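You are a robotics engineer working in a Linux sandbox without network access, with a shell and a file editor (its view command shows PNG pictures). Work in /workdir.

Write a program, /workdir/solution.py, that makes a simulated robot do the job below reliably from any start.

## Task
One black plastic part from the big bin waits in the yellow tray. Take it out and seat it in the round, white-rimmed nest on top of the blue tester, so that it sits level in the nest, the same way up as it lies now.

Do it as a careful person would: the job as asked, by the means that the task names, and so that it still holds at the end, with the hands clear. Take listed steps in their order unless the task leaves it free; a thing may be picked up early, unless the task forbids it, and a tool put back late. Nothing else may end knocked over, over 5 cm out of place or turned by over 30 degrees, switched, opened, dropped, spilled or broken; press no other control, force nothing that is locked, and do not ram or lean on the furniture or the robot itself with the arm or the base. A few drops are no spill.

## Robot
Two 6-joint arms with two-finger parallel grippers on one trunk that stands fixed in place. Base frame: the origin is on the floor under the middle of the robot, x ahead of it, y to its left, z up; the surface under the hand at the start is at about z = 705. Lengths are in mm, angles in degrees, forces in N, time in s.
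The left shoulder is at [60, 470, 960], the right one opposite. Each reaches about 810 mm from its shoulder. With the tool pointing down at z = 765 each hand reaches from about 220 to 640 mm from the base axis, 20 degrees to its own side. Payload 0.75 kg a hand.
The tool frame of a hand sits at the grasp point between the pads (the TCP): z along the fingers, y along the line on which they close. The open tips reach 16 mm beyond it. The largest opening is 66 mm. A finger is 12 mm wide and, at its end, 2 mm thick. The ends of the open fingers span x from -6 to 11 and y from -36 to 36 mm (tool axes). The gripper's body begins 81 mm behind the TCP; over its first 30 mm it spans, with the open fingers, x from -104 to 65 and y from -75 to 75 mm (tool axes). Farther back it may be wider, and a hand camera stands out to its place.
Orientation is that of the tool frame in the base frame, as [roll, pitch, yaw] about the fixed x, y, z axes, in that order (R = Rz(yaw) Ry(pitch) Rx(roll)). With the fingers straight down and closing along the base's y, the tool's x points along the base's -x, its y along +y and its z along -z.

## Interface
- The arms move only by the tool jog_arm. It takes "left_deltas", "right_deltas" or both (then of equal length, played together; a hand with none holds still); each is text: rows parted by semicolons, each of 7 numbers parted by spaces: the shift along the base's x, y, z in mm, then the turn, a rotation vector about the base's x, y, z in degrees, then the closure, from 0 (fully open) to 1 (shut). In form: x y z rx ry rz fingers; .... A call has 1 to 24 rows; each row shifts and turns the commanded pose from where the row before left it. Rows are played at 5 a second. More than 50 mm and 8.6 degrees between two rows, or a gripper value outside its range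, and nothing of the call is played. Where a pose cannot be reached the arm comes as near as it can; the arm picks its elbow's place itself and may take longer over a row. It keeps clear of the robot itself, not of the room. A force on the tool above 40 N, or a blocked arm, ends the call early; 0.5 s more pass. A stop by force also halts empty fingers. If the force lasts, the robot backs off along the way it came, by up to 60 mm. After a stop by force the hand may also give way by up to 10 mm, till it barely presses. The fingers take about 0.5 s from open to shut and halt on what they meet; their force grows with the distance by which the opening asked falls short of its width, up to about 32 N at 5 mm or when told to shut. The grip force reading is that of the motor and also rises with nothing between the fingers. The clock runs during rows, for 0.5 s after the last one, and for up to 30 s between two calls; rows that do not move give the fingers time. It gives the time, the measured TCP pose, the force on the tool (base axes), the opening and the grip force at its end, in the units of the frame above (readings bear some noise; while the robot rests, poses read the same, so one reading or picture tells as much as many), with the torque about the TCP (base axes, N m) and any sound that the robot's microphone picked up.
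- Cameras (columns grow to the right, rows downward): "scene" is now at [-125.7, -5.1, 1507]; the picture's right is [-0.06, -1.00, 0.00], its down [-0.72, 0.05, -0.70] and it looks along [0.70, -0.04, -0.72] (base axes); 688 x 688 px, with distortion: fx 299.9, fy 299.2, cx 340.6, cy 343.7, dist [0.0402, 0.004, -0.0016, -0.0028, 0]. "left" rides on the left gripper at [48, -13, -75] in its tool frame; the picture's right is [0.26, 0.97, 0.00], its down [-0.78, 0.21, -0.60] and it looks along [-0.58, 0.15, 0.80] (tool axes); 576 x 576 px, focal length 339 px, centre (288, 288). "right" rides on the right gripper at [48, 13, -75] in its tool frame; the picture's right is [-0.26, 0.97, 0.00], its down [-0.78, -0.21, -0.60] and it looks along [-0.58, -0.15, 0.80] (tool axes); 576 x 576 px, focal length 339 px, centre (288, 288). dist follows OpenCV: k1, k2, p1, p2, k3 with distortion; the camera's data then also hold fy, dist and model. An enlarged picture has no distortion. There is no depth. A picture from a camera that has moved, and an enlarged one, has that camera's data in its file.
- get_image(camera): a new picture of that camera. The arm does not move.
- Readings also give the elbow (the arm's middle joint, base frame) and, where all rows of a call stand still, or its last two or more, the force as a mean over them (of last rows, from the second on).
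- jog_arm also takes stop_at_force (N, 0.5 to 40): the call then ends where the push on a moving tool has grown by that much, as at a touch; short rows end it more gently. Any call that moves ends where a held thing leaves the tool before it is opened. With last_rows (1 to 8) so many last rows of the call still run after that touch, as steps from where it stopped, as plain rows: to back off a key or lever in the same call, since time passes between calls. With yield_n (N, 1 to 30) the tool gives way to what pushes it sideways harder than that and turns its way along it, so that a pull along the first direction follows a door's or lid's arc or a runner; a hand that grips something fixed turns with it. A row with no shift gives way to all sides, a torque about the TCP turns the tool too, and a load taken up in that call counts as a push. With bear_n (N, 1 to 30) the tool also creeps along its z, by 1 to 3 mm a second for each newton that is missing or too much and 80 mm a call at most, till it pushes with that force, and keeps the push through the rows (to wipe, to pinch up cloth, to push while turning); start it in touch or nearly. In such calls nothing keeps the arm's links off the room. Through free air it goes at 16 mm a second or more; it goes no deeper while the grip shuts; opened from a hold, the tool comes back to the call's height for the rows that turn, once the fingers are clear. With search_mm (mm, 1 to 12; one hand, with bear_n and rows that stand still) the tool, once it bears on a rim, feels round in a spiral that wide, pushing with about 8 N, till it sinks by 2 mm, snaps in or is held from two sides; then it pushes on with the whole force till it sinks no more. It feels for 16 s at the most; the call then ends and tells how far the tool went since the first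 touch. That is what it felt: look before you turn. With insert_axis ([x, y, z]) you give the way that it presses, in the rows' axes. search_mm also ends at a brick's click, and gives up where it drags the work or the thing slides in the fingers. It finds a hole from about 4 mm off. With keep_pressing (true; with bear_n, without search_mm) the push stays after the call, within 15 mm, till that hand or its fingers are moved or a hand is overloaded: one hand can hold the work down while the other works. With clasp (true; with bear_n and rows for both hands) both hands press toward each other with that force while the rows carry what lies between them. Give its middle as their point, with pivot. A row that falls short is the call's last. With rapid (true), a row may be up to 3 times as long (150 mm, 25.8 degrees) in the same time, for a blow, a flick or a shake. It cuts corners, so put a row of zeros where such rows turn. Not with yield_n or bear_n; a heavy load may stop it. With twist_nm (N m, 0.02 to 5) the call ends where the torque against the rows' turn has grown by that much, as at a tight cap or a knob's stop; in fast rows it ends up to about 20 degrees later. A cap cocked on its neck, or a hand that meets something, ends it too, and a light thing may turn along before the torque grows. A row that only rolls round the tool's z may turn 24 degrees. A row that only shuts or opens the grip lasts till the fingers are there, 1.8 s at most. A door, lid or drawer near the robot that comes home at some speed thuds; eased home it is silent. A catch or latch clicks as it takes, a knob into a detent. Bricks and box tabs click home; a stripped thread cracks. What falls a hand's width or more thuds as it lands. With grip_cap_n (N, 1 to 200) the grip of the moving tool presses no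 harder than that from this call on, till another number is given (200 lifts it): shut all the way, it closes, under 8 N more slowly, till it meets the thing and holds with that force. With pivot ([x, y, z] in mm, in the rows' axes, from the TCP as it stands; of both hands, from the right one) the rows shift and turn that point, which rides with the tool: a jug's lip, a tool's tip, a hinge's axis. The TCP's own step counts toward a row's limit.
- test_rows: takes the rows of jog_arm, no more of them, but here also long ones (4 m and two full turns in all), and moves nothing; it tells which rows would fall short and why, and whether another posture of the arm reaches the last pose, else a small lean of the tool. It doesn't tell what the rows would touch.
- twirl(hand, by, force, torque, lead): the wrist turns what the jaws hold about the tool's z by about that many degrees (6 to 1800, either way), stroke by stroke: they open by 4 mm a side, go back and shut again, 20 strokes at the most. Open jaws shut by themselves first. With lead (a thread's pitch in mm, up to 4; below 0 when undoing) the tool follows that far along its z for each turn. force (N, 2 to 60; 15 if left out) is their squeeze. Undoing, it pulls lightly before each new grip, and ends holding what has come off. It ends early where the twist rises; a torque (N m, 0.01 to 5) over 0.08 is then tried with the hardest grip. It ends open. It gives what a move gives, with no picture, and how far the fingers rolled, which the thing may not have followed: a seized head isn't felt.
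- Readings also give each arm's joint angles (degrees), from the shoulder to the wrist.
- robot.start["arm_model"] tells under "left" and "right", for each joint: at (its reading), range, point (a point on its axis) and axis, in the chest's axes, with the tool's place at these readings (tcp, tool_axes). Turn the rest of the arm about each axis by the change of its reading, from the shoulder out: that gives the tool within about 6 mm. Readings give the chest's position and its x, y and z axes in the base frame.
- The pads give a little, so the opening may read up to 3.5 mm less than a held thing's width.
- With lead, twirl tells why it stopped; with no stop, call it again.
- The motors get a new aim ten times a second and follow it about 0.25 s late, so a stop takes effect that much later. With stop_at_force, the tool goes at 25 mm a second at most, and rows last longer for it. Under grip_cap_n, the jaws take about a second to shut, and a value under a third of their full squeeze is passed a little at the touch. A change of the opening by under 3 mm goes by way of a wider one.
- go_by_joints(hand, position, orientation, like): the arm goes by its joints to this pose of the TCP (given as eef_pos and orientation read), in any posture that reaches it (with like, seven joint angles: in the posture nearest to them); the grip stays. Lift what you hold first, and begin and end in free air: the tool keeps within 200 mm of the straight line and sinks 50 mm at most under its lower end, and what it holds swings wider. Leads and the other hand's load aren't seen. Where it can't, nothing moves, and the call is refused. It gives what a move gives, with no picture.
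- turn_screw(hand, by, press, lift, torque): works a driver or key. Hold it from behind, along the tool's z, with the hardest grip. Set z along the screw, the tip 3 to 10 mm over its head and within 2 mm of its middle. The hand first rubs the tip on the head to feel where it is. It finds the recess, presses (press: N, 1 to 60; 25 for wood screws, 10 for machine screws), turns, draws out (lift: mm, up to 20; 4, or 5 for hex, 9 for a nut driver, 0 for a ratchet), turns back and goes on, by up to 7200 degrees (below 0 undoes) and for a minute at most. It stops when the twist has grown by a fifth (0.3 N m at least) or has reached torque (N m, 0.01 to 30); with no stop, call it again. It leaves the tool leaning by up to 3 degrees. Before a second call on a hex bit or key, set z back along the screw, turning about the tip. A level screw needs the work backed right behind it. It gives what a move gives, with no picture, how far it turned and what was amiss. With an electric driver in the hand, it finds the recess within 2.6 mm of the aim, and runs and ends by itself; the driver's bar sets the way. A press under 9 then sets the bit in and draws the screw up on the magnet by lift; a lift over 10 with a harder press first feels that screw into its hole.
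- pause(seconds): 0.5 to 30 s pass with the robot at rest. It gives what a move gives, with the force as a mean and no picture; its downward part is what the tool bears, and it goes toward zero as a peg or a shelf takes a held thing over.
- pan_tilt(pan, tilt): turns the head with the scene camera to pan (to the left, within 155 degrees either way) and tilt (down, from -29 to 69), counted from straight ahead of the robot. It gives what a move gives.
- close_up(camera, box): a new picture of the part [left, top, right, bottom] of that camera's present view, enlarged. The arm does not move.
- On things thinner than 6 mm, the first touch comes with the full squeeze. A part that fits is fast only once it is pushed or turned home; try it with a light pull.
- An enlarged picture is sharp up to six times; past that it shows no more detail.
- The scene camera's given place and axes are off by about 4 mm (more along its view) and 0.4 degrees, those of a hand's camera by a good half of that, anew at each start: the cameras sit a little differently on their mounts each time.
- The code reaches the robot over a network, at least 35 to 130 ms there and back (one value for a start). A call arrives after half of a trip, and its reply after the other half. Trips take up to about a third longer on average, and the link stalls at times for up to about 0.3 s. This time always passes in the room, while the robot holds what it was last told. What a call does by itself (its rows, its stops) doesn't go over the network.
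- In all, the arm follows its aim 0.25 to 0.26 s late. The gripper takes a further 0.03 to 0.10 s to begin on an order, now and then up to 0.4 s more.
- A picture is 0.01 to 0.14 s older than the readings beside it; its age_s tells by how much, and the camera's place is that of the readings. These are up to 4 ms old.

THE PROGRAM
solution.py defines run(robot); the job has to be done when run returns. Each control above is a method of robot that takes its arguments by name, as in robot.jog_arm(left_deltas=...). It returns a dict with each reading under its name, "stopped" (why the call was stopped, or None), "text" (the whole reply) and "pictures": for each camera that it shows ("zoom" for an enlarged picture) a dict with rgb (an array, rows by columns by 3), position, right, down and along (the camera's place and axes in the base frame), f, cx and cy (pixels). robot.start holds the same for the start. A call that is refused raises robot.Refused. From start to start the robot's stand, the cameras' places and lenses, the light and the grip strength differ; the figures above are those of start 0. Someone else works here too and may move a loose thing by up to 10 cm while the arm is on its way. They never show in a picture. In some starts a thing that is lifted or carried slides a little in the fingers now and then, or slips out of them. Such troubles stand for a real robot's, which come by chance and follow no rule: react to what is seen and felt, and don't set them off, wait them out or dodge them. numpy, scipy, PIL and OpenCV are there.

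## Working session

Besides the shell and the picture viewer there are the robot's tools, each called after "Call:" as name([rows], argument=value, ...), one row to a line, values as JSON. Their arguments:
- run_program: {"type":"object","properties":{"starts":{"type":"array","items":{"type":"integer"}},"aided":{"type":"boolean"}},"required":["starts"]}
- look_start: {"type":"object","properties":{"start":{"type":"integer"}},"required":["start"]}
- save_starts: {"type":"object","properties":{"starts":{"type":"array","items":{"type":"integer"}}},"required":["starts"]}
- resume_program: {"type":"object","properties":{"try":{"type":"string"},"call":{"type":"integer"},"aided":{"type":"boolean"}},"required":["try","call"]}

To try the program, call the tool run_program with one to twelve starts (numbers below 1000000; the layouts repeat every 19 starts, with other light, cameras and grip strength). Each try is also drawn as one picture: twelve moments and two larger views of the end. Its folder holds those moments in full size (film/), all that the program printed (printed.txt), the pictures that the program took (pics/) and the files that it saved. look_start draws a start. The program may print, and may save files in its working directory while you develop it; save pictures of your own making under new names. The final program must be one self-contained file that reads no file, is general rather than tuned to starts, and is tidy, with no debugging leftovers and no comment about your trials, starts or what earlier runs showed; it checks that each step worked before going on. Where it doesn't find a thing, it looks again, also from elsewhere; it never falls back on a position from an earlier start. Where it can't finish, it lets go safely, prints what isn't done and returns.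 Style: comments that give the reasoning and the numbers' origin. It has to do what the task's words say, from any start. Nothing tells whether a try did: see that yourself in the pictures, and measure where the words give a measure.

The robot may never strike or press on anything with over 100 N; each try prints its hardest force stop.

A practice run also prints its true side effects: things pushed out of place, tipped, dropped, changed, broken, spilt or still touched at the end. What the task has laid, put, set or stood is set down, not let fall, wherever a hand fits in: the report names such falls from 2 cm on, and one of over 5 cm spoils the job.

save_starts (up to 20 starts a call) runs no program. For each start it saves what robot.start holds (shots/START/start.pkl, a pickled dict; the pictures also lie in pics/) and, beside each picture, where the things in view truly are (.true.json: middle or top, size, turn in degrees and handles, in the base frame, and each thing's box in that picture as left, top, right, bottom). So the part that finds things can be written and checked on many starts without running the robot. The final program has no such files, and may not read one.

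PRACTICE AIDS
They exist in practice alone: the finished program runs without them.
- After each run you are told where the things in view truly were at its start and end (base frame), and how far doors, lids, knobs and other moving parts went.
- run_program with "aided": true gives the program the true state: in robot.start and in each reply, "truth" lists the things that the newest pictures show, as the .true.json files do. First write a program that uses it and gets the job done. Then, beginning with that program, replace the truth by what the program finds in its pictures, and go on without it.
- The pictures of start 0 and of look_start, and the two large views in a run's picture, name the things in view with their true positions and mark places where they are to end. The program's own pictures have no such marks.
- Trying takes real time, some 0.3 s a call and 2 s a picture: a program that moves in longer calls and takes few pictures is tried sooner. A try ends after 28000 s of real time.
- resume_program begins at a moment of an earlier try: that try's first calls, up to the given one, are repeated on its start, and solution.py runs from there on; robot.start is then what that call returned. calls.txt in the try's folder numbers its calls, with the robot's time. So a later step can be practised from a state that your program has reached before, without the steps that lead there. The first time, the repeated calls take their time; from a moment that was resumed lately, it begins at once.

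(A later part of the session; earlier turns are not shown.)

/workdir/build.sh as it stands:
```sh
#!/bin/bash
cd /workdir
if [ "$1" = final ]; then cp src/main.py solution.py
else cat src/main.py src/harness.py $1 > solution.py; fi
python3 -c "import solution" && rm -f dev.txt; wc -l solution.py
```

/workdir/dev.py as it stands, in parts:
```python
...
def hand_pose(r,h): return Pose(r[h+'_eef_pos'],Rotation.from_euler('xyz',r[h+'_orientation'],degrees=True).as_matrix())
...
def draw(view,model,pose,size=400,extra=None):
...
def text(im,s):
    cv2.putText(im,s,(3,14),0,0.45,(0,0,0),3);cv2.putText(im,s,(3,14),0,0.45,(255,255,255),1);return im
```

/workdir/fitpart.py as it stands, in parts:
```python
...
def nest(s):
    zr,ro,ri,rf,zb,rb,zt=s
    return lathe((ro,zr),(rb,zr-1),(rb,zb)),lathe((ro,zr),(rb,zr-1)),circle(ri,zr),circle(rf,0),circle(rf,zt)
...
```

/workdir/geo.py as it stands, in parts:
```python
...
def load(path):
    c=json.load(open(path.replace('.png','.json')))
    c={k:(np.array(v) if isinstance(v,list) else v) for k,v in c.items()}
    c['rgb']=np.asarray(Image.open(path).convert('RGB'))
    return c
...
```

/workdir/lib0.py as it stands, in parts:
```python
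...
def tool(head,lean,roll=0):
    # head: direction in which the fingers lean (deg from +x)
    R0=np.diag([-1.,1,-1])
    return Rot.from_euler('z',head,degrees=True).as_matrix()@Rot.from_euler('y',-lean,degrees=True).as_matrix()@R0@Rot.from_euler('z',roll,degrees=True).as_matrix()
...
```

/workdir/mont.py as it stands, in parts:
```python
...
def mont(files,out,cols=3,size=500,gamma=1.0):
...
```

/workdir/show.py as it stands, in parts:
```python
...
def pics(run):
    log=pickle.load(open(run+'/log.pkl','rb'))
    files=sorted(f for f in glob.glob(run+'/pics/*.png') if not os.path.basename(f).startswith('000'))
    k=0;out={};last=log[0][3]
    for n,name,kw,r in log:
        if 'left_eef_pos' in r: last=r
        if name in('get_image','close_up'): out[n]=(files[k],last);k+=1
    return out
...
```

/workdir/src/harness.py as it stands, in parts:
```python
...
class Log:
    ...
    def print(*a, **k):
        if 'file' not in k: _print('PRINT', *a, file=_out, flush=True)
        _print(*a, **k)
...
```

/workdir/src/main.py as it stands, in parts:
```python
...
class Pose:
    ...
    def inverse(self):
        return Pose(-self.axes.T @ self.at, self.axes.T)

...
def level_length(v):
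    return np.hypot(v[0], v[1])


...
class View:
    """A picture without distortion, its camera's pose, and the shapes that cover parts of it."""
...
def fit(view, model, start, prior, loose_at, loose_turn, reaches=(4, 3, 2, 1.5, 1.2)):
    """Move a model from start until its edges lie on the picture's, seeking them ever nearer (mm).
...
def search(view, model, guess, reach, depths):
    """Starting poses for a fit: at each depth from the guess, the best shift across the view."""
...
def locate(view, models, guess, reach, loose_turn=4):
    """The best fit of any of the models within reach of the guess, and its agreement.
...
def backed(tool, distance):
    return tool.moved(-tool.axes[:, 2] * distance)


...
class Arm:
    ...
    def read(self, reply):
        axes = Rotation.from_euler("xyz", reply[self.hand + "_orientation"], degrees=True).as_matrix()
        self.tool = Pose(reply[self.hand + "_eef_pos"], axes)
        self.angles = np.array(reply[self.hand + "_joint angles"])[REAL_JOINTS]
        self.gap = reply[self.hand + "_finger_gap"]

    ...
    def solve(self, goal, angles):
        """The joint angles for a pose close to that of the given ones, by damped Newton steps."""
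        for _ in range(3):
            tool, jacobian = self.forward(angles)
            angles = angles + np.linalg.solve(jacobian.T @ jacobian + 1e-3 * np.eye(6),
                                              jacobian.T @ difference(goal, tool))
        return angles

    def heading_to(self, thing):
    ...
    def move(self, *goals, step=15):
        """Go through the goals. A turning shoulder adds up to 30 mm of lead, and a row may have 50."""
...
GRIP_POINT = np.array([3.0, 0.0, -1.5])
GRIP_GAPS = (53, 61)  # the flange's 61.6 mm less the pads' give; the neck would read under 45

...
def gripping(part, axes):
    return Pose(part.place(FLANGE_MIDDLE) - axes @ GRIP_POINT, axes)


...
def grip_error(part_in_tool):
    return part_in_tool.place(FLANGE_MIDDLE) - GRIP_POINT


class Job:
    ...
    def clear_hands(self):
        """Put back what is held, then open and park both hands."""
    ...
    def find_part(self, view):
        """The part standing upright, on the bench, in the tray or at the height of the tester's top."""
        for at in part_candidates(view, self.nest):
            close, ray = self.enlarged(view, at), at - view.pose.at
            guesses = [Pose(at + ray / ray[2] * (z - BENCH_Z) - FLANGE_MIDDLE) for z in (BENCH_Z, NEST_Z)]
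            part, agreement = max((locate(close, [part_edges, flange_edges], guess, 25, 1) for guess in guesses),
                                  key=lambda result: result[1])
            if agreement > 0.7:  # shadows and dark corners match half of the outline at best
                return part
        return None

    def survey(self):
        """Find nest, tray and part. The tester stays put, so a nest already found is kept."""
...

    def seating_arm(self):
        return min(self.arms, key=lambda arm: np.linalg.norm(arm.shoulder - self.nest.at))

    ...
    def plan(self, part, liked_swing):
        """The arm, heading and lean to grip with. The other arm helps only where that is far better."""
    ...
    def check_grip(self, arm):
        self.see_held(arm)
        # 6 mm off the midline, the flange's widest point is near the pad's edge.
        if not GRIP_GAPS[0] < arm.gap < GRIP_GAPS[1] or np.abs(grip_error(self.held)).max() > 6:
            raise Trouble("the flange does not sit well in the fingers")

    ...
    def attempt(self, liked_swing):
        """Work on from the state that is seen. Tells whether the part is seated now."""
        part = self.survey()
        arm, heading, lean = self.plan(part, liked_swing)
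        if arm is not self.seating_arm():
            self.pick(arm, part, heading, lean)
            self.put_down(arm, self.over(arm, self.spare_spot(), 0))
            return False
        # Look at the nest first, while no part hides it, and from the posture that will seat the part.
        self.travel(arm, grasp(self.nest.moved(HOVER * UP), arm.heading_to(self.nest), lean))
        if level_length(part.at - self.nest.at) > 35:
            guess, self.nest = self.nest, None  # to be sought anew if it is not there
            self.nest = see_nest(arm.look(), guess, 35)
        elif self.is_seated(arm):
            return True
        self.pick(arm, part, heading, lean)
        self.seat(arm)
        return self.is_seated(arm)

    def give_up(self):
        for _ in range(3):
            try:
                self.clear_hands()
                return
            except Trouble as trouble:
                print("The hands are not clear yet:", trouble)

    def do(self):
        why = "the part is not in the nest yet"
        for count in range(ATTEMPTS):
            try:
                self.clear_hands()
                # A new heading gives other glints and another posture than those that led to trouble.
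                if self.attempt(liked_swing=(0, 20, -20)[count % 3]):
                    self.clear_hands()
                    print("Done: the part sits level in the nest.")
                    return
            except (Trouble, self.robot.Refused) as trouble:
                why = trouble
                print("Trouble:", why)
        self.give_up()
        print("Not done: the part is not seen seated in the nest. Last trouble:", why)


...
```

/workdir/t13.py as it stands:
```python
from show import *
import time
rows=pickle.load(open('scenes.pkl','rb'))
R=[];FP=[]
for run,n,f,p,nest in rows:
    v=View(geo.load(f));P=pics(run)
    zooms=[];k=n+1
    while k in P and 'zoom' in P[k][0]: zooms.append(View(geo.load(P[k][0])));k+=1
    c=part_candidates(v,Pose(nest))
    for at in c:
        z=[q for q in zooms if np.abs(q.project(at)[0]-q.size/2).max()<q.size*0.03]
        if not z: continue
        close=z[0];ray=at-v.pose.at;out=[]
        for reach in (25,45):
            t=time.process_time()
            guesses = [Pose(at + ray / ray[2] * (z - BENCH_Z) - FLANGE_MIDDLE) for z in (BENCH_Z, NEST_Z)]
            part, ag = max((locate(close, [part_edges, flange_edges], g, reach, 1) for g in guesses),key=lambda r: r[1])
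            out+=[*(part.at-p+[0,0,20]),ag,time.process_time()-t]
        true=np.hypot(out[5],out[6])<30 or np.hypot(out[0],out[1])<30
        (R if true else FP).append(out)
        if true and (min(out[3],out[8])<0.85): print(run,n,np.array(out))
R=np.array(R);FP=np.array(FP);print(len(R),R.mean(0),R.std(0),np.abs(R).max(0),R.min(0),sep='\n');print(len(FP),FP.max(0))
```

```bash
cd /workdir && python3 - <<'E'
p='src/main.py';s=open(p).read()
def rep(a,b):
    global s
    assert s.count(a)==1,a
    s=s.replace(a,b)
rep('''            part, agreement = max((locate(close, [part_edges, flange_edges], guess, 25, 1) for guess in guesses),
''','''            # The darkest spot may be the part's shadow, which lies up to its own width aside.
            part, agreement = max((locate(close, [part_edges, flange_edges], guess, 50, 1) for guess in guesses),
''')
rep('''        for _ in range(3):
            arm.move(gripping(part, axes), step=5)
            if np.linalg.norm(grip_error(arm.tool.inverse() @ part)) < 2:
                break
        return part
''','''        goal = backed(gripping(part, axes), 6 if self.is_at_nest(part) else 0)  # the ring is in the fingertips' way
        for _ in range(3):
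            arm.move(goal, step=5)
            if np.linalg.norm(goal.at - arm.tool.at) < 2:
                break
        return part
''')
rep('''        # 6 mm off the midline, the flange's widest point is near the pad's edge.
        if not GRIP_GAPS[0] < arm.gap < GRIP_GAPS[1] or np.abs(grip_error(self.held)).max() > 6:
''','''        if not GRIP_GAPS[0] < arm.gap < GRIP_GAPS[1] or (np.abs(grip_error(self.held)) > GRIP_LEEWAY).any():
''')
rep('''GRIP_GAPS = (53, 61)''','''GRIP_LEEWAY = np.array([6, 6, 9])  # beyond this, the flange's widest point nears the pad's edge
GRIP_GAPS = (53, 61)''')
rep('''    def seating_arm(self):''','''    def is_at_nest(self, part):
        return level_length(part.at - self.nest.at) < 35  # the ring's radius

    def seating_arm(self):''')
rep('''        if level_length(part.at - self.nest.at) > 35:
            guess''','''        if not self.is_at_nest(part):
            guess''')
rep('''        part = self.survey()
        arm, heading, lean = self.plan(part, liked_swing)
''','''        self.clear_hands()
        part = self.survey()
        self.clear_hands()  # a hand may have gone out to look
        arm, heading, lean = self.plan(part, liked_swing)
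''')
rep('''            try:
                self.clear_hands()
                # A new heading''','''            try:
                # A new heading''')
open(p,'w').write(s)
E
sed -i 's/for reach in (25,45)/for reach in (45,50)/' t13.py; timeout 550 python3 t13.py 2>&1 | tail; ./build.sh
```

```text
62
[-0.84  1.9  -1.21  0.99  0.25 -0.86  1.9  -1.19  0.99  0.23]
[5.15 5.67 3.29 0.02 0.01 5.17 5.67 3.31 0.02 0.01]
[11.29 12.89 12.78  1.    0.27 11.28 12.89 12.82  1.    0.25]
[ -8.72 -12.89 -12.78   0.95   0.21  -8.74 -12.89 -12.82   0.95   0.2 ]
13 [195.51 479.85  75.18   0.47   0.26 229.02 487.54  54.25   0.46   0.27]
984 solution.py
```

Call:
run_program(starts=[31,32,33,34,35,36,37,38,39,40,41,42])

```text
start 31: the program ran to its end; ended at 62 s after 40 calls; force stops 0; side effects: none; picture: runs/019_start31/film.png
truly, at the start (base frame, mm): black plastic part middle [290.0, -40.0, 729.0], turned -90.0 degrees; tester nest top [435.0, 155.0, 748.0], turned -90.0 degrees; yellow test button middle [435.0, 235.0, 752.0], slid to -0.0 (shut 0.0, open 4.0); tester air valve middle [438.0, 320.0, 758.0], turned to 0.0 degrees (shut 0.0, open 90.0); yellow tray middle [290.0, -40.0, 722.0], turned -90.0 degrees; green tray middle [490.0, 485.0, 722.0], turned -90.0 degrees; parts scale middle [488.0, -320.0, 714.0], turned -90.0 degrees; parts scale tare button middle [402.0, -375.0, 724.0], slid to -0.0 (shut 0.0, open 2.0)
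truly, at the end (base frame, mm): black plastic part middle [432.0, 155.0, 768.0], turned -65.0 degrees; tester nest top [435.0, 155.0, 748.0], turned -90.0 degrees; tester air valve middle [438.0, 320.0, 758.0], turned to 0.0 degrees (shut 0.0, open 90.0); parts scale tare button middle [402.0, -375.0, 724.0], slid to -0.0 (shut 0.0, open 2.0); yellow test button middle [435.0, 235.0, 752.0], slid to -0.0 (shut 0.0, open 4.0); black plastic part middle [452.0, -498.0, 729.0], turned -70.0 degrees; parts scale middle [488.0, -320.0, 714.0], turned -90.0 degrees; green tray middle [490.0, 485.0, 722.0], turned -90.0 degrees; black plastic part middle [526.0, -500.0, 729.0], turned 30.0 degrees; black plastic part middle [450.0, -590.0, 729.0], turned -20.0 degrees; blue tray middle [490.0, -545.0, 722.0], turned -90.0 degrees; cracked plastic part middle [525.0, -588.0, 729.0], turned -20.0 degrees; yellow tray middle [290.0, -40.0, 722.0], turned -90.0 degrees
truly, parts that move: yellow test button slides from 0 (shut) to 4 (open) mm: -0 at the start, -0 to -0 on the way, -0 at the end; tester air valve turns from 0 (shut) to 90 (open) degrees: 0 at the start, 0 to 0 on the way, 0 at the end; parts scale tare button slides from 0 (shut) to 2 (open) mm: -0 at the start, -0 to -0 on the way, -0 at the end
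Done: the part sits level in the nest.

start 32: the program ran to its end; ended at 61 s after 39 calls; force stops 0; side effects: none; picture: runs/019_start32/film.png
truly, at the start (base frame, mm): black plastic part middle [340.0, -90.0, 729.0], turned -90.0 degrees; tester nest top [485.0, 105.0, 748.0], turned -90.0 degrees; yellow test button middle [485.0, 185.0, 752.0], slid to -0.0 (shut 0.0, open 4.0); tester air valve middle [488.0, 270.0, 758.0], turned to 0.0 degrees (shut 0.0, open 90.0); yellow tray middle [340.0, -90.0, 722.0], turned -90.0 degrees; parts scale tare button middle [452.0, -425.0, 724.0], slid to -0.0 (shut 0.0, open 2.0); parts scale middle [538.0, -370.0, 714.0], turned -90.0 degrees; green tray middle [540.0, 435.0, 722.0], turned -90.0 degrees
truly, at the end (base frame, mm): black plastic part middle [484.0, 108.0, 768.0], turned -67.0 degrees; tester nest top [485.0, 105.0, 748.0], turned -90.0 degrees; parts scale tare button middle [452.0, -425.0, 724.0], slid to -0.0 (shut 0.0, open 2.0); tester air valve middle [488.0, 270.0, 758.0], turned to 0.0 degrees (shut 0.0, open 90.0); yellow test button middle [485.0, 185.0, 752.0], slid to -0.0 (shut 0.0, open 4.0); parts scale middle [538.0, -370.0, 714.0], turned -90.0 degrees; green tray middle [540.0, 435.0, 722.0], turned -90.0 degrees; black plastic part middle [502.0, -548.0, 729.0], turned -70.0 degrees; yellow tray middle [340.0, -90.0, 722.0], turned -90.0 degrees; black plastic part middle [576.0, -550.0, 729.0], turned 30.0 degrees; black plastic part middle [500.0, -640.0, 729.0], turned -20.0 degrees; blue tray middle [540.0, -595.0, 722.0], turned -90.0 degrees
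truly, parts that move: yellow test button slides from 0 (shut) to 4 (open) mm: -0 at the start, -0 to -0 on the way, -0 at the end; tester air valve turns from 0 (shut) to 90 (open) degrees: 0 at the start, 0 to 0 on the way, 0 at the end; parts scale tare button slides from 0 (shut) to 2 (open) mm: -0 at the start, -0 to -0 on the way, -0 at the end
Done: the part sits level in the nest.

start 33: the program ran to its end; ended at 59 s after 38 calls; force stops 0; side effects: none; picture: runs/019_start33/film.png
truly, at the start (base frame, mm): black plastic part middle [390.0, -90.0, 729.0], turned -90.0 degrees; tester nest top [535.0, 105.0, 748.0], turned -90.0 degrees; yellow tray middle [390.0, -90.0, 722.0], turned -90.0 degrees; yellow test button middle [535.0, 185.0, 752.0], slid to -0.0 (shut 0.0, open 4.0); tester air valve middle [538.0, 270.0, 758.0], turned to 0.0 degrees (shut 0.0, open 90.0); parts scale tare button middle [502.0, -425.0, 724.0], slid to -0.0 (shut 0.0, open 2.0); parts scale middle [588.0, -370.0, 714.0], turned -90.0 degrees; green tray middle [590.0, 435.0, 722.0], turned -90.0 degrees
truly, at the end (base frame, mm): black plastic part middle [533.0, 107.0, 768.0], turned -68.0 degrees; tester nest top [535.0, 105.0, 748.0], turned -90.0 degrees; parts scale tare button middle [502.0, -425.0, 724.0], slid to -0.0 (shut 0.0, open 2.0); tester air valve middle [538.0, 270.0, 758.0], turned to 0.0 degrees (shut 0.0, open 90.0); yellow test button middle [535.0, 185.0, 752.0], slid to -0.0 (shut 0.0, open 4.0); yellow tray middle [390.0, -90.0, 722.0], turned -90.0 degrees; parts scale middle [588.0, -370.0, 714.0], turned -90.0 degrees; green tray middle [590.0, 435.0, 722.0], turned -90.0 degrees
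truly, parts that move: yellow test button slides from 0 (shut) to 4 (open) mm: -0 at the start, -0 to -0 on the way, -0 at the end; tester air valve turns from 0 (shut) to 90 (open) degrees: 0 at the start, 0 to 0 on the way, 0 at the end; parts scale tare button slides from 0 (shut) to 2 (open) mm: -0 at the start, -0 to -0 on the way, -0 at the end
Done: the part sits level in the nest.

start 34: the program ran to its end; ended at 65 s after 46 calls; force stops 0; side effects: none; picture: runs/019_start34/film.png
truly, at the start (base frame, mm): black plastic part middle [340.0, -90.0, 729.0], turned -90.0 degrees; tester nest top [485.0, 105.0, 748.0], turned -90.0 degrees; yellow test button middle [485.0, 185.0, 752.0], slid to -0.0 (shut 0.0, open 4.0); tester air valve middle [488.0, 270.0, 758.0], turned to 0.0 degrees (shut 0.0, open 90.0); yellow tray middle [340.0, -90.0, 722.0], turned -90.0 degrees
truly, at the end (base frame, mm): black plastic part middle [486.0, 107.0, 768.0], turned -66.0 degrees; tester nest top [485.0, 105.0, 748.0], turned -90.0 degrees; parts scale tare button middle [452.0, -425.0, 724.0], slid to -0.0 (shut 0.0, open 2.0); tester air valve middle [488.0, 270.0, 758.0], turned to 0.0 degrees (shut 0.0, open 90.0); yellow test button middle [485.0, 185.0, 752.0], slid to -0.0 (shut 0.0, open 4.0); parts scale middle [538.0, -370.0, 714.0], turned -90.0 degrees; green tray middle [540.0, 435.0, 722.0], turned -90.0 degrees; black plastic part middle [502.0, -548.0, 729.0], turned -70.0 degrees; yellow tray middle [340.0, -90.0, 722.0], turned -90.0 degrees; black plastic part middle [500.0, -640.0, 729.0], turned -20.0 degrees; blue tray middle [540.0, -595.0, 722.0], turned -90.0 degrees
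truly, parts that move: yellow test button slides from 0 (shut) to 4 (open) mm: -0 at the start, -0 to -0 on the way, -0 at the end; tester air valve turns from 0 (shut) to 90 (open) degrees: 0 at the start, 0 to 0 on the way, 0 at the end; parts scale tare button slides from 0 (shut) to 2 (open) mm: -0 at the start, -0 to -0 on the way, -0 at the end
Done: the part sits level in the nest.

start 35: the program ran to its end; ended at 59 s after 38 calls; force stops 0; side effects: none; picture: runs/019_start35/film.png
truly, at the start (base frame, mm): black plastic part middle [390.0, -90.0, 729.0], turned -90.0 degrees; tester nest top [535.0, 105.0, 748.0], turned -90.0 degrees; yellow test button middle [535.0, 185.0, 752.0], slid to -0.0 (shut 0.0, open 4.0); tester air valve middle [538.0, 270.0, 758.0], turned to 0.0 degrees (shut 0.0, open 90.0); yellow tray middle [390.0, -90.0, 722.0], turned -90.0 degrees
truly, at the end (base frame, mm): black plastic part middle [536.0, 105.0, 768.0], turned -69.0 degrees; tester nest top [535.0, 105.0, 748.0], turned -90.0 degrees; parts scale tare button middle [502.0, -425.0, 724.0], slid to -0.0 (shut 0.0, open 2.0); tester air valve middle [538.0, 270.0, 758.0], turned to 0.0 degrees (shut 0.0, open 90.0); yellow test button middle [535.0, 185.0, 752.0], slid to -0.0 (shut 0.0, open 4.0); yellow tray middle [390.0, -90.0, 722.0], turned -90.0 degrees; parts scale middle [588.0, -370.0, 714.0], turned -90.0 degrees; black plastic part middle [552.0, -548.0, 729.0], turned -70.0 degrees; green tray middle [590.0, 435.0, 722.0], turned -90.0 degrees
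truly, parts that move: yellow test button slides from 0 (shut) to 4 (open) mm: -0 at the start, -0 to -0 on the way, -0 at the end; tester air valve turns from 0 (shut) to 90 (open) degrees: 0 at the start, 0 to 0 on the way, 0 at the end; parts scale tare button slides from 0 (shut) to 2 (open) mm: -0 at the start, -0 to -0 on the way, -0 at the end
Done: the part sits level in the nest.

start 36: the program ran to its end; ended at 69 s after 49 calls; force stops 0; side effects: none; picture: runs/019_start36/film.png
truly, at the start (base frame, mm): black plastic part middle [340.0, -90.0, 729.0], turned -90.0 degrees; tester nest top [485.0, 105.0, 748.0], turned -90.0 degrees; yellow test button middle [485.0, 185.0, 752.0], slid to -0.0 (shut 0.0, open 4.0); tester air valve middle [488.0, 270.0, 758.0], turned to 0.0 degrees (shut 0.0, open 90.0); yellow tray middle [340.0, -90.0, 722.0], turned -90.0 degrees; parts scale middle [538.0, -370.0, 714.0], turned -90.0 degrees; parts scale tare button middle [452.0, -425.0, 724.0], slid to -0.0 (shut 0.0, open 2.0); green tray middle [540.0, 435.0, 722.0], turned -90.0 degrees
truly, at the end (base frame, mm): black plastic part middle [484.0, 105.0, 768.0], turned -60.0 degrees; tester nest top [485.0, 105.0, 748.0], turned -90.0 degrees; parts scale tare button middle [452.0, -425.0, 724.0], slid to -0.0 (shut 0.0, open 2.0); tester air valve middle [488.0, 270.0, 758.0], turned to 0.0 degrees (shut 0.0, open 90.0); yellow test button middle [485.0, 185.0, 752.0], slid to -0.0 (shut 0.0, open 4.0); parts scale middle [538.0, -370.0, 714.0], turned -90.0 degrees; green tray middle [540.0, 435.0, 722.0], turned -90.0 degrees; black plastic part middle [502.0, -548.0, 729.0], turned -70.0 degrees; yellow tray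 middle [340.0, -90.0, 722.0], turned -90.0 degrees; black plastic part middle [500.0, -640.0, 729.0], turned -20.0 degrees; blue tray middle [540.0, -595.0, 722.0], turned -90.0 degrees
truly, parts that move: yellow test button slides from 0 (shut) to 4 (open) mm: -0 at the start, -0 to -0 on the way, -0 at the end; tester air valve turns from 0 (shut) to 90 (open) degrees: 0 at the start, 0 to 0 on the way, 0 at the end; parts scale tare button slides from 0 (shut) to 2 (open) mm: -0 at the start, -0 to -0 on the way, -0 at the end
Done: the part sits level in the nest.

start 37: the program ran to its end; ended at 62 s after 38 calls; force stops 0; side effects: none; picture: runs/019_start37/film.png
truly, at the start (base frame, mm): black plastic part middle [390.0, -90.0, 729.0], turned -90.0 degrees; tester nest top [535.0, 105.0, 748.0], turned -90.0 degrees; yellow tray middle [390.0, -90.0, 722.0], turned -90.0 degrees; yellow test button middle [535.0, 185.0, 752.0], slid to -0.0 (shut 0.0, open 4.0); tester air valve middle [538.0, 270.0, 758.0], turned to 0.0 degrees (shut 0.0, open 90.0); parts scale tare button middle [502.0, -425.0, 724.0], slid to -0.0 (shut 0.0, open 2.0)
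truly, at the end (base frame, mm): black plastic part middle [535.0, 107.0, 768.0], turned -64.0 degrees; tester nest top [535.0, 105.0, 748.0], turned -90.0 degrees; parts scale tare button middle [502.0, -425.0, 724.0], slid to -0.0 (shut 0.0, open 2.0); tester air valve middle [538.0, 270.0, 758.0], turned to 0.0 degrees (shut 0.0, open 90.0); yellow test button middle [535.0, 185.0, 752.0], slid to -0.0 (shut 0.0, open 4.0); yellow tray middle [390.0, -90.0, 722.0], turned -90.0 degrees; parts scale middle [588.0, -370.0, 714.0], turned -90.0 degrees; green tray middle [590.0, 435.0, 722.0], turned -90.0 degrees
truly, parts that move: yellow test button slides from 0 (shut) to 4 (open) mm: -0 at the start, -0 to -0 on the way, -0 at the end; tester air valve turns from 0 (shut) to 90 (open) degrees: 0 at the start, 0 to 0 on the way, 0 at the end; parts scale tare button slides from 0 (shut) to 2 (open) mm: -0 at the start, -0 to -0 on the way, -0 at the end
Done: the part sits level in the nest.

start 38: the program ran to its end; ended at 61 s after 38 calls; force stops 0; side effects: none; picture: runs/019_start38/film.png
truly, at the start (base frame, mm): black plastic part middle [340.0, -140.0, 729.0], turned -90.0 degrees; tester nest top [485.0, 55.0, 748.0], turned -90.0 degrees; yellow test button middle [485.0, 135.0, 752.0], slid to -0.0 (shut 0.0, open 4.0); tester air valve middle [488.0, 220.0, 758.0], turned to 0.0 degrees (shut 0.0, open 90.0); yellow tray middle [340.0, -140.0, 722.0], turned -90.0 degrees; parts scale tare button middle [452.0, -475.0, 724.0], slid to -0.0 (shut 0.0, open 2.0); parts scale middle [538.0, -420.0, 714.0], turned -90.0 degrees
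truly, at the end (base frame, mm): black plastic part middle [485.0, 53.0, 768.0], turned -70.0 degrees; tester nest top [485.0, 55.0, 748.0], turned -90.0 degrees; parts scale tare button middle [452.0, -475.0, 724.0], slid to -0.0 (shut 0.0, open 2.0); tester air valve middle [488.0, 220.0, 758.0], turned to 0.0 degrees (shut 0.0, open 90.0); yellow tray middle [340.0, -140.0, 722.0], turned -90.0 degrees; parts scale middle [538.0, -420.0, 714.0], turned -90.0 degrees; green tray middle [540.0, 385.0, 722.0], turned -90.0 degrees; yellow test button middle [485.0, 135.0, 752.0], slid to -0.0 (shut 0.0, open 4.0); black plastic part middle [502.0, -598.0, 729.0], turned -70.0 degrees; black plastic part middle [576.0, -600.0, 729.0], turned 30.0 degrees
truly, parts that move: yellow test button slides from 0 (shut) to 4 (open) mm: -0 at the start, -0 to -0 on the way, -0 at the end; tester air valve turns from 0 (shut) to 90 (open) degrees: 0 at the start, 0 to 0 on the way, 0 at the end; parts scale tare button slides from 0 (shut) to 2 (open) mm: -0 at the start, -0 to -0 on the way, -0 at the end
Done: the part sits level in the nest.

start 39: the program ran to its end; ended at 60 s after 42 calls; force stops 0; side effects: none; picture: runs/019_start39/film.png
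truly, at the start (base frame, mm): black plastic part middle [290.0, -40.0, 729.0], turned -90.0 degrees; tester nest top [435.0, 155.0, 748.0], turned -90.0 degrees; yellow test button middle [435.0, 235.0, 752.0], slid to -0.0 (shut 0.0, open 4.0); tester air valve middle [438.0, 320.0, 758.0], turned to 0.0 degrees (shut 0.0, open 90.0); yellow tray middle [290.0, -40.0, 722.0], turned -90.0 degrees; parts scale middle [488.0, -320.0, 714.0], turned -90.0 degrees; parts scale tare button middle [402.0, -375.0, 724.0], slid to -0.0 (shut 0.0, open 2.0); green tray middle [490.0, 485.0, 722.0], turned -90.0 degrees; black plastic part middle [789.0, -249.0, 799.0], turned 163.0 degrees; black plastic part middle [452.0, -498.0, 729.0], turned -70.0 degrees
truly, at the end (base frame, mm): black plastic part middle [434.0, 155.0, 768.0], turned -66.0 degrees; tester nest top [435.0, 155.0, 748.0], turned -90.0 degrees; tester air valve middle [438.0, 320.0, 758.0], turned to 0.0 degrees (shut 0.0, open 90.0); parts scale tare button middle [402.0, -375.0, 724.0], slid to -0.0 (shut 0.0, open 2.0); yellow test button middle [435.0, 235.0, 752.0], slid to -0.0 (shut 0.0, open 4.0); black plastic part middle [452.0, -498.0, 729.0], turned -70.0 degrees; parts scale middle [488.0, -320.0, 714.0], turned -90.0 degrees; green tray middle [490.0, 485.0, 722.0], turned -90.0 degrees; black plastic part middle [526.0, -500.0, 729.0], turned 30.0 degrees; black plastic part middle [450.0, -590.0, 729.0], turned -20.0 degrees; blue tray middle [490.0, -545.0, 722.0], turned -90.0 degrees; cracked plastic part middle [525.0, -588.0, 729.0], turned -20.0 degrees; yellow tray middle [290.0, -40.0, 722.0], turned -90.0 degrees
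truly, parts that move: yellow test button slides from 0 (shut) to 4 (open) mm: -0 at the start, -0 to -0 on the way, -0 at the end; tester air valve turns from 0 (shut) to 90 (open) degrees: 0 at the start, 0 to 0 on the way, 0 at the end; parts scale tare button slides from 0 (shut) to 2 (open) mm: -0 at the start, -0 to -0 on the way, -0 at the end
Done: the part sits level in the nest.

start 40: the program ran to its end; ended at 65 s after 44 calls; force stops 0; side effects: none; picture: runs/019_start40/film.png
truly, at the start (base frame, mm): black plastic part middle [340.0, -90.0, 729.0], turned -90.0 degrees; tester nest top [485.0, 105.0, 748.0], turned -90.0 degrees; yellow test button middle [485.0, 185.0, 752.0], slid to -0.0 (shut 0.0, open 4.0); yellow tray middle [340.0, -90.0, 722.0], turned -90.0 degrees; tester air valve middle [488.0, 270.0, 758.0], turned to 0.0 degrees (shut 0.0, open 90.0)
truly, at the end (base frame, mm): black plastic part middle [482.0, 105.0, 768.0], turned -65.0 degrees; tester nest top [485.0, 105.0, 748.0], turned -90.0 degrees; parts scale tare button middle [452.0, -425.0, 724.0], slid to -0.0 (shut 0.0, open 2.0); tester air valve middle [488.0, 270.0, 758.0], turned to 0.0 degrees (shut 0.0, open 90.0); yellow test button middle [485.0, 185.0, 752.0], slid to -0.0 (shut 0.0, open 4.0); parts scale middle [538.0, -370.0, 714.0], turned -90.0 degrees; black plastic part middle [502.0, -548.0, 729.0], turned -70.0 degrees; green tray middle [540.0, 435.0, 722.0], turned -90.0 degrees; yellow tray middle [340.0, -90.0, 722.0], turned -90.0 degrees; black plastic part middle [576.0, -550.0, 729.0], turned 30.0 degrees; black plastic part middle [500.0, -640.0, 729.0], turned -20.0 degrees; blue tray middle [540.0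, -595.0, 722.0], turned -90.0 degrees
truly, parts that move: yellow test button slides from 0 (shut) to 4 (open) mm: -0 at the start, -0 to -0 on the way, -0 at the end; tester air valve turns from 0 (shut) to 90 (open) degrees: 0 at the start, 0 to 0 on the way, 0 at the end; parts scale tare button slides from 0 (shut) to 2 (open) mm: -0 at the start, -0 to -0 on the way, -0 at the end
Done: the part sits level in the nest.

start 41: the program ran to its end; ended at 60 s after 39 calls; force stops 0; side effects: none; picture: runs/019_start41/film.png
truly, at the start (base frame, mm): black plastic part middle [390.0, -90.0, 729.0], turned -90.0 degrees; tester nest top [535.0, 105.0, 748.0], turned -90.0 degrees; yellow test button middle [535.0, 185.0, 752.0], slid to -0.0 (shut 0.0, open 4.0); tester air valve middle [538.0, 270.0, 758.0], turned to 0.0 degrees (shut 0.0, open 90.0); yellow tray middle [390.0, -90.0, 722.0], turned -90.0 degrees; green tray middle [590.0, 435.0, 722.0], turned -90.0 degrees
truly, at the end (base frame, mm): black plastic part middle [536.0, 106.0, 768.0], turned -65.0 degrees; tester nest top [535.0, 105.0, 748.0], turned -90.0 degrees; parts scale tare button middle [502.0, -425.0, 724.0], slid to -0.0 (shut 0.0, open 2.0); tester air valve middle [538.0, 270.0, 758.0], turned to 0.0 degrees (shut 0.0, open 90.0); yellow test button middle [535.0, 185.0, 752.0], slid to -0.0 (shut 0.0, open 4.0); yellow tray middle [390.0, -90.0, 722.0], turned -90.0 degrees; parts scale middle [588.0, -370.0, 714.0], turned -90.0 degrees; green tray middle [590.0, 435.0, 722.0], turned -90.0 degrees
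truly, parts that move: yellow test button slides from 0 (shut) to 4 (open) mm: -0 at the start, -0 to -0 on the way, -0 at the end; tester air valve turns from 0 (shut) to 90 (open) degrees: 0 at the start, 0 to 0 on the way, 0 at the end; parts scale tare button slides from 0 (shut) to 2 (open) mm: -0 at the start, -0 to -0 on the way, -0 at the end
Done: the part sits level in the nest.

start 42: the program ran to its end; ended at 61 s after 40 calls; force stops 0; side effects: none; picture: runs/019_start42/film.png
truly, at the start (base frame, mm): black plastic part middle [340.0, -140.0, 729.0], turned -90.0 degrees; tester nest top [485.0, 55.0, 748.0], turned -90.0 degrees; yellow test button middle [485.0, 135.0, 752.0], slid to -0.0 (shut 0.0, open 4.0); tester air valve middle [488.0, 220.0, 758.0], turned to 0.0 degrees (shut 0.0, open 90.0); yellow tray middle [340.0, -140.0, 722.0], turned -90.0 degrees; parts scale middle [538.0, -420.0, 714.0], turned -90.0 degrees; green tray middle [540.0, 385.0, 722.0], turned -90.0 degrees; parts scale tare button middle [452.0, -475.0, 724.0], slid to -0.0 (shut 0.0, open 2.0)
truly, at the end (base frame, mm): black plastic part middle [486.0, 57.0, 768.0], turned -69.0 degrees; tester nest top [485.0, 55.0, 748.0], turned -90.0 degrees; tester air valve middle [488.0, 220.0, 758.0], turned to 0.0 degrees (shut 0.0, open 90.0); yellow tray middle [340.0, -140.0, 722.0], turned -90.0 degrees; parts scale middle [538.0, -420.0, 714.0], turned -90.0 degrees; green tray middle [540.0, 385.0, 722.0], turned -90.0 degrees; yellow test button middle [485.0, 135.0, 752.0], slid to -0.0 (shut 0.0, open 4.0); black plastic part middle [502.0, -598.0, 729.0], turned -70.0 degrees
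truly, parts that move: yellow test button slides from 0 (shut) to 4 (open) mm: -0 at the start, -0 to -0 on the way, -0 at the end; tester air valve turns from 0 (shut) to 90 (open) degrees: 0 at the start, 0 to 0 on the way, 0 at the end; parts scale tare button slides from 0 (shut) to 2 (open) mm: -0 at the start, -0 to -0 on the way, -0 at the end
Done: the part sits level in the nest.
```

```bash
cd /workdir && python3 stats.py '019*' | cut -c1-230
```

```text
019_start31 n 40 cal ['0.99'] find ['0.89', '1.00', '1.00'] lean ['18'] minP 0.76 minN 0.70 held0 [0.8 0.1 0.4] slide [0.4 0.3 0.7] gap 57.1 57.1 rel 5.3 end [-2.0, -0.3, 1.0, 0.9] T None  
019_start32 n 39 cal ['0.98'] find ['0.90', '1.00', '1.00'] lean ['20'] minP 0.83 minN 0.76 held0 [-0.5 -0.2 -0.5] slide [0.5 0.3 0.5] gap 57.4 57.4 rel 5.2 end [-0.7, 2.6, 1.4, 0.4] T None  
019_start33 n 38 cal ['0.99'] find ['0.89', '1.00', '1.00'] lean ['30'] minP 0.74 minN 0.78 held0 [ 1.3 -0.   0.1] slide [1.  0.8 0.7] gap 58.0 58.0 rel 4.2 end [-1.5, 1.4, 1.1, 1.5] T None  
019_start34 n 46 cal ['1.00'] find ['0.88', '1.00', '1.00'] lean ['18'] minP 0.88 minN 0.72 held0 [1.3 0.2 0.5] slide [0.4 0.3 0.4] gap 57.2 57.2 rel 4.0 end [1.0, 1.5, 1.2, 0.3] T None  
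019_start35 n 38 cal ['0.99'] find ['0.89', '1.00', '1.00'] lean ['26'] minP 0.82 minN 0.71 held0 [ 1.3 -0.1  0.2] slide [0.3 0.3 0.7] gap 57.5 57.5 rel 4.9 end [1.0, 0.2, 1.3, 0.4] T None  
019_start36 n 49 cal ['0.78'] find ['0.88', '1.00', '1.00'] lean ['18'] minP 0.84 minN 0.72 held0 [ 0.6  1.6 -0.1] slide [0.5 0.4 0.5] gap 56.1 56.1 rel 8.3 end [-1.0, 0.3, 1.3, 0.5] T None  
019_start37 n 38 cal ['0.99'] find ['0.90', '1.00', '1.00'] lean ['28'] minP 0.74 minN 0.71 held0 [ 0.5 -0.2  0.1] slide [0.6 0.4 0.7] gap 57.7 57.7 rel 4.5 end [1.1, 1.4, 1.1, 0.6] T None  
019_start38 n 38 cal ['0.99'] find ['0.90', '1.00', '1.00'] lean ['32'] minP 0.84 minN 0.73 held0 [-1.3 -0.3  0.4] slide [0.6 0.2 0.9] gap 57.5 57.5 rel 5.3 end [0.4, -1.7, 1.2, 0.8] T None  
019_start39 n 42 cal ['0.99'] find ['0.89', '1.00', '1.00'] lean ['18'] minP 0.83 minN 0.72 held0 [ 0.5  0.1 -0.1] slide [0.3 0.4 0.8] gap 57.1 57.1 rel 5.5 end [-0.5, 0.2, 1.2, 0.5] T None  
019_start40 n 44 cal ['0.99'] find ['0.85', '1.00', '1.00'] lean ['20'] minP 0.82 minN 0.68 held0 [0.6 0.1 0.2] slide [0.6 0.3 0.3] gap 57.2 57.2 rel 4.2 end [-2.4, -0.3, 0.7, 0.8] T None  
019_start41 n 39 cal ['0.99'] find ['0.88', '1.00', '1.00'] lean ['26'] minP 0.81 minN 0.73 held0 [ 0.6  0.  -0. ] slide [0.5 0.3 0.8] gap 57.4 57.4 rel 6.8 end [0.9, 0.5, 1.4, 0.3] T None  
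019_start42 n 40 cal ['1.00'] find ['0.86', '1.00', '1.00'] lean ['34'] minP 0.74 minN 0.74 held0 [ 0.4  0.3 -1.9] slide [0.4 0.2 0.9] gap 57.0 57.0 rel 6.9 end [1.7, 1.5, 0.9, 0.5] T None  
```

```bash
cd /workdir && cut -c1-170 runs/019_start36/dev.txt; ls runs/019_start36/pics | grep png | tr '\n' ' '
```

```text
move 1 left [287.9 360.  980.2] err [-1.8  0.   0.4 -0.2  1.4  0.2] gap 65.9 J [ 25.1 -17.  123.3   0.9  74.9   0.1]
move 2 right [ 287.7 -362.1  979.5] err [-2.  -2.1 -0.3  0.3  1.5 -0.3] gap 65.9 J [ 24.6 -17.2 123.6   0.9  74.8  -0.3]
  FIND 4 nest_edges [480.7 104.6 748.1] up [ 0.2 -0.2 57.3] moved [-1.3 -3.4  0.1] agree 0.88
  FIND 5 part_edges [335.7 -90.7 708.5] up [ 0.2 -0.1 57.3] moved [-0.3  5.3  3.5] agree 1.00
  FIND 5 part_edges [335.3 -90.6 709.1] up [ 0.2 -0.1 57.3] moved [ 26.6  -0.6 -38.9] agree 1.00
PLAN [335.7 -90.7 708.5] tray [338. -90. 705.] left heading -64 swing 0 lean 18 room 31
move 7 left [481.7 103.4 817.2] err [-1.6  1.  -2.9 -0.5 -0.  -0. ] gap 65.9 J [40.9 39.2 80.3  0.5 42.4 -0.2]
  CAL left 0.70 [ 45.3 -14.6 -70.9]
  fit 8 nest_edges [491.2 105.7 735. ] up [ 1.6 -1.2 57.3] moved [ 10.4   1.1 -13.1] agree 0.87
move 9 left [321.3 -67.4 826.6] err [-4.   1.5  5.5 -0.3 -0.5 -0.1] gap 65.9 J [64.1 45.7 66.  -0.4 50.1  0.4]
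  CAL left 0.78 [ 48.8 -11.  -78. ]
  fit 10 part_edges [346.9 -81.4 700.7] up [ 0.5 -2.  57.3] moved [11.2  9.3 -7.8] agree 1.00
move 11 left [343.2 -72.3 774.9] err [ 1.1  0.9 -0.7 -0.4  0.2 -0.1] gap 65.9 J [62.3 54.9 58.1  0.4 50.8 -1.6]
  CAL left 0.78 [ 48.8 -11.  -78. ]
  fit 12 part_edges [347.5 -82.7 702. ] up [ 0.5 -1.9 57.3] moved [ 0.6 -1.3  1.4] agree 0.98
move 13 left [344.  -77.7 767. ] err [ 0.1 -0.9 -0.4 -0.1 -0.3 -0.2] gap 65.9 J [62.8 56.9 55.6 -0.6 51.2 -0.3]
  CAL left 0.78 [ 48.8 -11.  -78. ]
  fit 14 part_edges [347.9 -82.5 702.2] up [ 0.5 -1.9 57.3] moved [0.4 0.2 0.1] agree 0.96
move 15 left [344.  -79.4 759.3] err [-1.7 -0.4  1.4 -0.  -0.  -0. ] gap 65.9 J [62.8 58.3 54.4 -0.5 51.3 -0.1]
  CAL left 0.78 [ 48.8 -11.  -78. ]
  fit 16 part_edges [347.9 -83.1 702.6] up [ 0.4 -1.7 57.3] moved [-0.  -0.7  0.4] agree 0.95
move 17 left [347.3 -79.8 756.3] err [ 1.5  0.3 -0.1 -0.1  0.1  0.3] gap 65.9 J [62.5 59.1 53.5 -0.4 51.4 -0.1]
  CAL left 0.78 [ 48.8 -11.  -78. ]
  fit 18 part_edges [348.  -83.1 702.6] up [ 0.4 -1.7 57.3] moved [ 0.1  0.  -0. ] agree 0.96
move 19 left [346.9 -79.5 756.3] err [ 0.9  0.5 -0.   0.1  0.1  0. ] gap 65.9 J [62.5 59.1 53.4 -0.3 51.6 -0.4]
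  CAL left 0.78 [ 48.8 -11.  -78. ]
  fit 20 part_edges [347.9 -83.1 702.6] up [ 0.4 -1.7 57.3] moved [-0.1  0.  -0. ] agree 0.96
move 21 left [346.  -80.6 756.5] err [ 0.1 -0.6  0.2 -0.1  0.1 -0.2] gap 65.9 J [62.6 59.1 53.4 -0.3 51.4 -0.5]
  CAL left 0.78 [ 48.8 -11.  -78. ]
  fit 22 part_edges [348.  -82.9 702.5] up [ 0.5 -1.8 57.3] moved [ 0.1  0.2 -0. ] agree 0.96
move 23 left [347.8 -84.1 742.6] err [-0.3 -0.3  1.7 -0.1 -0.4 -0.1] gap 65.9 J [62.8 61.5 51.5 -0.8 50.8 -0.2]
  CAL left 0.78 [ 48.8 -11.  -78. ]
  fit 24 part_edges [348.7 -83.4 703. ] up [ 0.3 -1.6 57.3] moved [ 0.7 -0.5  0.5] agree 0.96
move 25 left [348.4 -86.9 729.2] err [-2.   0.2 -0.7  0.2 -0.   0.1] gap 65.9 J [62.8 64.1 48.7 -0.6 51.3  0. ]
move 26 left [351.4 -87.2 730. ] err [ 1.  -0.1  0.1  0.2  0.1  0.4] gap 65.9 J [62.5 64.4 47.8 -0.5 51.9  0. ]
grip 27 1 -> 56.1
  fit 28 part_edges [351.8 -83.8 703.1] up [ 0.2 -0.7 57.3] moved [2.2 1.  0. ] agree 0.91
  HELD 28 [ 0.6  1.6 -0.1] [-16.9   0. ] gap 56.1
move 29 left [352.1 -87.7 816.3] err [-0.2  0.6 -4.2  0.7  0.2 -0.1] gap 56.1 J [62.4 56.6 46.2 -0.2 61.5 -0.4]
  fit 30 part_edges [351.7 -83.1 789.1] up [-0.4 -1.  57.3] moved [ 0.2 -0.2 -0.3] agree 0.86
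  HELD 30 [0.7 1.3 0.2] [-16.2  -0.5] gap 56.1
move 31 left [497.1  98.7 807.3] err [ 1.7 -1.9  0.2  0.2 -0.1 -0.1] gap 56.1 J [40.2 44.8 70.8  0.5 50.2 -0.3]
  fit 32 part_edges [494.2 102.9 780. ] up [ 1.5 -0.7 57.3] moved [ 0.  -0.1 -0.2] agree 0.94
  HELD 32 [0.9 1.5 0.3] [-15.7   0. ] gap 56.1
  fit 32 nest_edges [489.1 111.7 741.1] up [ 2.  -1.3 57.2] moved [-2.1  6.   6.1] agree 0.72
  INNEST 32 [ 3.7 -7.9 39.3] tilt 0.8
move 33 left [495.3 104.8 800.5] err [ 2.  -1.8  1.2 -0.4 -0.1 -0.1] gap 56.1 J [39.8 44.7 72.4  0.6 49.1 -0.1]
  fit 34 part_edges [491.7 109.3 773.6] up [ 2.4 -1.3 57.2] moved [-0.4  0.3  0.4] agree 0.93
  HELD 34 [ 1.1  1.5 -0.1] [-16.2   0.1] gap 56.1
  fit 34 nest_edges [489.2 111.4 741.3] up [ 1.7 -1.3 57.3] moved [ 0.1 -0.3  0.2] agree 0.74
  INNEST 34 [ 1.6 -1.4 32.4] tilt 0.6
move 35 left [493.3 108.5 789.9] err [ 0.2  2.1  0.9  0.1 -0.2 -0.2] gap 56.1 J [39.9 44.7 74.8 -0.2 46.1  0.3]
  fit 36 part_edges [490.3 113.1 763. ] up [ 2.1 -1.5 57.2] moved [ 0.1 -0.   0. ] agree 0.91
  HELD 36 [ 0.7  1.7 -0. ] [-16.7   0.3] gap 56.1
  fit 36 nest_edges [489.6 111.6 741.1] up [ 1.7 -1.5 57.3] moved [ 0.4  0.2 -0.2] agree 0.73
  INNEST 36 [ 0.   2.  21.9] tilt 0.4
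move 37 left [491.5 106.6 788.4] err [-1.6  0.1 -0.4 -0.1  0.3  0. ] gap 56.1 J [40.2 44.8 74.9 -0.5 45.8  1.3]
  fit 38 part_edges [488.4 111.1 761.5] up [ 2.2 -1.5 57.2] moved [-0.   0.   0.1] agree 0.86
  HELD 38 [ 0.7  1.7 -0.1] [-16.9   0.3] gap 56.1
  fit 38 nest_edges [489.6 111.5 741.1] up [ 1.7 -1.4 57.3] moved [ 0.  -0.1  0.1] agree 0.75
  INNEST 38 [-1.8  0.1 20.4] tilt 0.5
move 39 left [491.8 106.8 780.5] err [-1.1  0.1 -0.3  0.1  0.1  0.4] gap 56.1 J [40.3 45.5 75.4 -1.  44.4  1.7]
  fit 40 part_edges [488.8 111.4 753.7] up [ 1.8 -1.8 57.2] moved [-0.1  0.1  0.1] agree 0.84
  HELD 40 [ 0.7  1.6 -0.2] [-17.1   0.2] gap 56.1
  fit 40 nest_edges [490.  111.5 741.1] up [ 1.7 -1.5 57.3] moved [ 0.4 -0.   0. ] agree 0.80
  INNEST 40 [-1.6  0.3 12.5] tilt 0.3
move 41 left [492.  106.9 776.6] err [-1.1  0.   3.2  0.2  0.1 -0.3] gap 56.1 J [40.3 46.  75.4 -1.  43.9  1.6]
  fit 42 part_edges [489.1 111.5 749.8] up [ 1.7 -1.8 57.2] moved [ 0.1  0.  -0. ] agree 0.85
  HELD 42 [ 0.7  1.6 -0.1] [-17.    0.1] gap 56.1
  fit 42 nest_edges [490.4 111.5 741.1] up [ 1.8 -1.5 57.2] moved [ 0.4 -0.  -0.1] agree 0.83
  INNEST 42 [-1.5  0.3  8.7] tilt 0.3
move 43 left [496.1 104.9 776.2] err [ 2.6 -1.9  2.8 -0.7 -0.7 -0.1] gap 56.1 J [40.1 46.2 75.1 -0.5 42.8  1.3]
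  fit 44 part_edges [493.5 109.  749.2] up [ 1.1 -0.7 57.3] moved [ 0.  -0.1 -0. ] agree 0.88
  HELD 44 [ 0.7  1.6 -0.1] [-17.    0.2] gap 56.1
  fit 44 nest_edges [490.7 111.3 741.1] up [ 1.6 -1.5 57.3] moved [ 0.3 -0.2 -0. ] agree 0.77
  INNEST 44 [ 2.6 -2.1  8.3] tilt 1.0
grip 45 0 -> 65.9
move 46 left [488.1 113.8 813.9] err [ 1.1  0.4 -5.8  0.2  0.2  0.6] gap 65.9 J [39.9 40.5 78.  -0.7 46.1  1.9]
  CAL left 0.78 [ 48.8 -11.  -78. ]
  fit 47 part_edges [487.7 112.5 742. ] up [ 1.3 -1.5 57.3] moved [-2.9  1.2  1. ] agree 0.98
  fit 47 nest_edges [488.7 112.2 740.7] up [ 1.8 -1.6 57.2] moved [-2.   0.9 -0.3] agree 0.92
  INNEST 47 [-1.   0.3  1.3] tilt 0.5
move 49 left [288.5 360.1 983.2] err [-1.2  0.1  3.4  0.5  1.  -0.2] gap 65.9 J [ 25.7 -17.1 122.8   0.   75.4   0.5]
PRINT Done: the part sits level in the nest.
000_left.png 000_right.png 000_scene.png 004_scene.png 005_zoom.png 006_zoom.png 010_left.png 013_left.png 015_left.png 017_left.png 020_left.png 022_left.png 024_left.png 026_left.png 029_left.png 033_left.png 036_left.png 039_left.png 041_left.png 043_left.png 045_left.png 048_left.png 050_left.png 052_left.png 056_left.png 
```

```bash
cd /workdir && cat > t14.py <<'E'
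from show import *
ims=[]
for run,ns in (('runs/019_start36',(8,10,20)),('runs/019_start34',(8,10,20))):
    P=pics(run)
    for n in ns:
        if n not in P: n=min(P,key=lambda k:abs(k-n))
        f,r=P[n];v=View(geo.load(f));tool=hand_pose(r,'left');best=(-1,)
        for start in search(v, finger_edges, tool, 9, range(-8, 9, 2)):
            t,a=fit(v, finger_edges, start, tool, 3, 0.3, (3, 2, 1, 0.7))
            if a>best[0]: best=(a,t)
        print(run,n,r['left_finger_gap'],best[0],(best[1].inverse()@v.pose).at)
        ims.append(text(draw(v,finger_edges,best[1],600),'%s %d %.2f'%(run,n,best[0])))
mont.mont(ims,'pics/m.png',3,600,1)
E
python3 t14.py
```

```text
runs/019_start36 8 65.9 0.7019799 [ 45.34 -14.55 -70.93]
runs/019_start36 10 65.9 0.7838102 [ 48.76 -11.05 -77.98]
runs/019_start36 20 65.9 0.77052665 [ 49.02 -11.25 -78.64]
runs/019_start34 8 65.9 0.9320534 [ 47.98 -12.44 -77.09]
runs/019_start34 10 65.9 1.0 [ 47.94 -12.52 -77.08]
runs/019_start34 20 65.9 1.0 [ 47.94 -12.62 -76.99]
```

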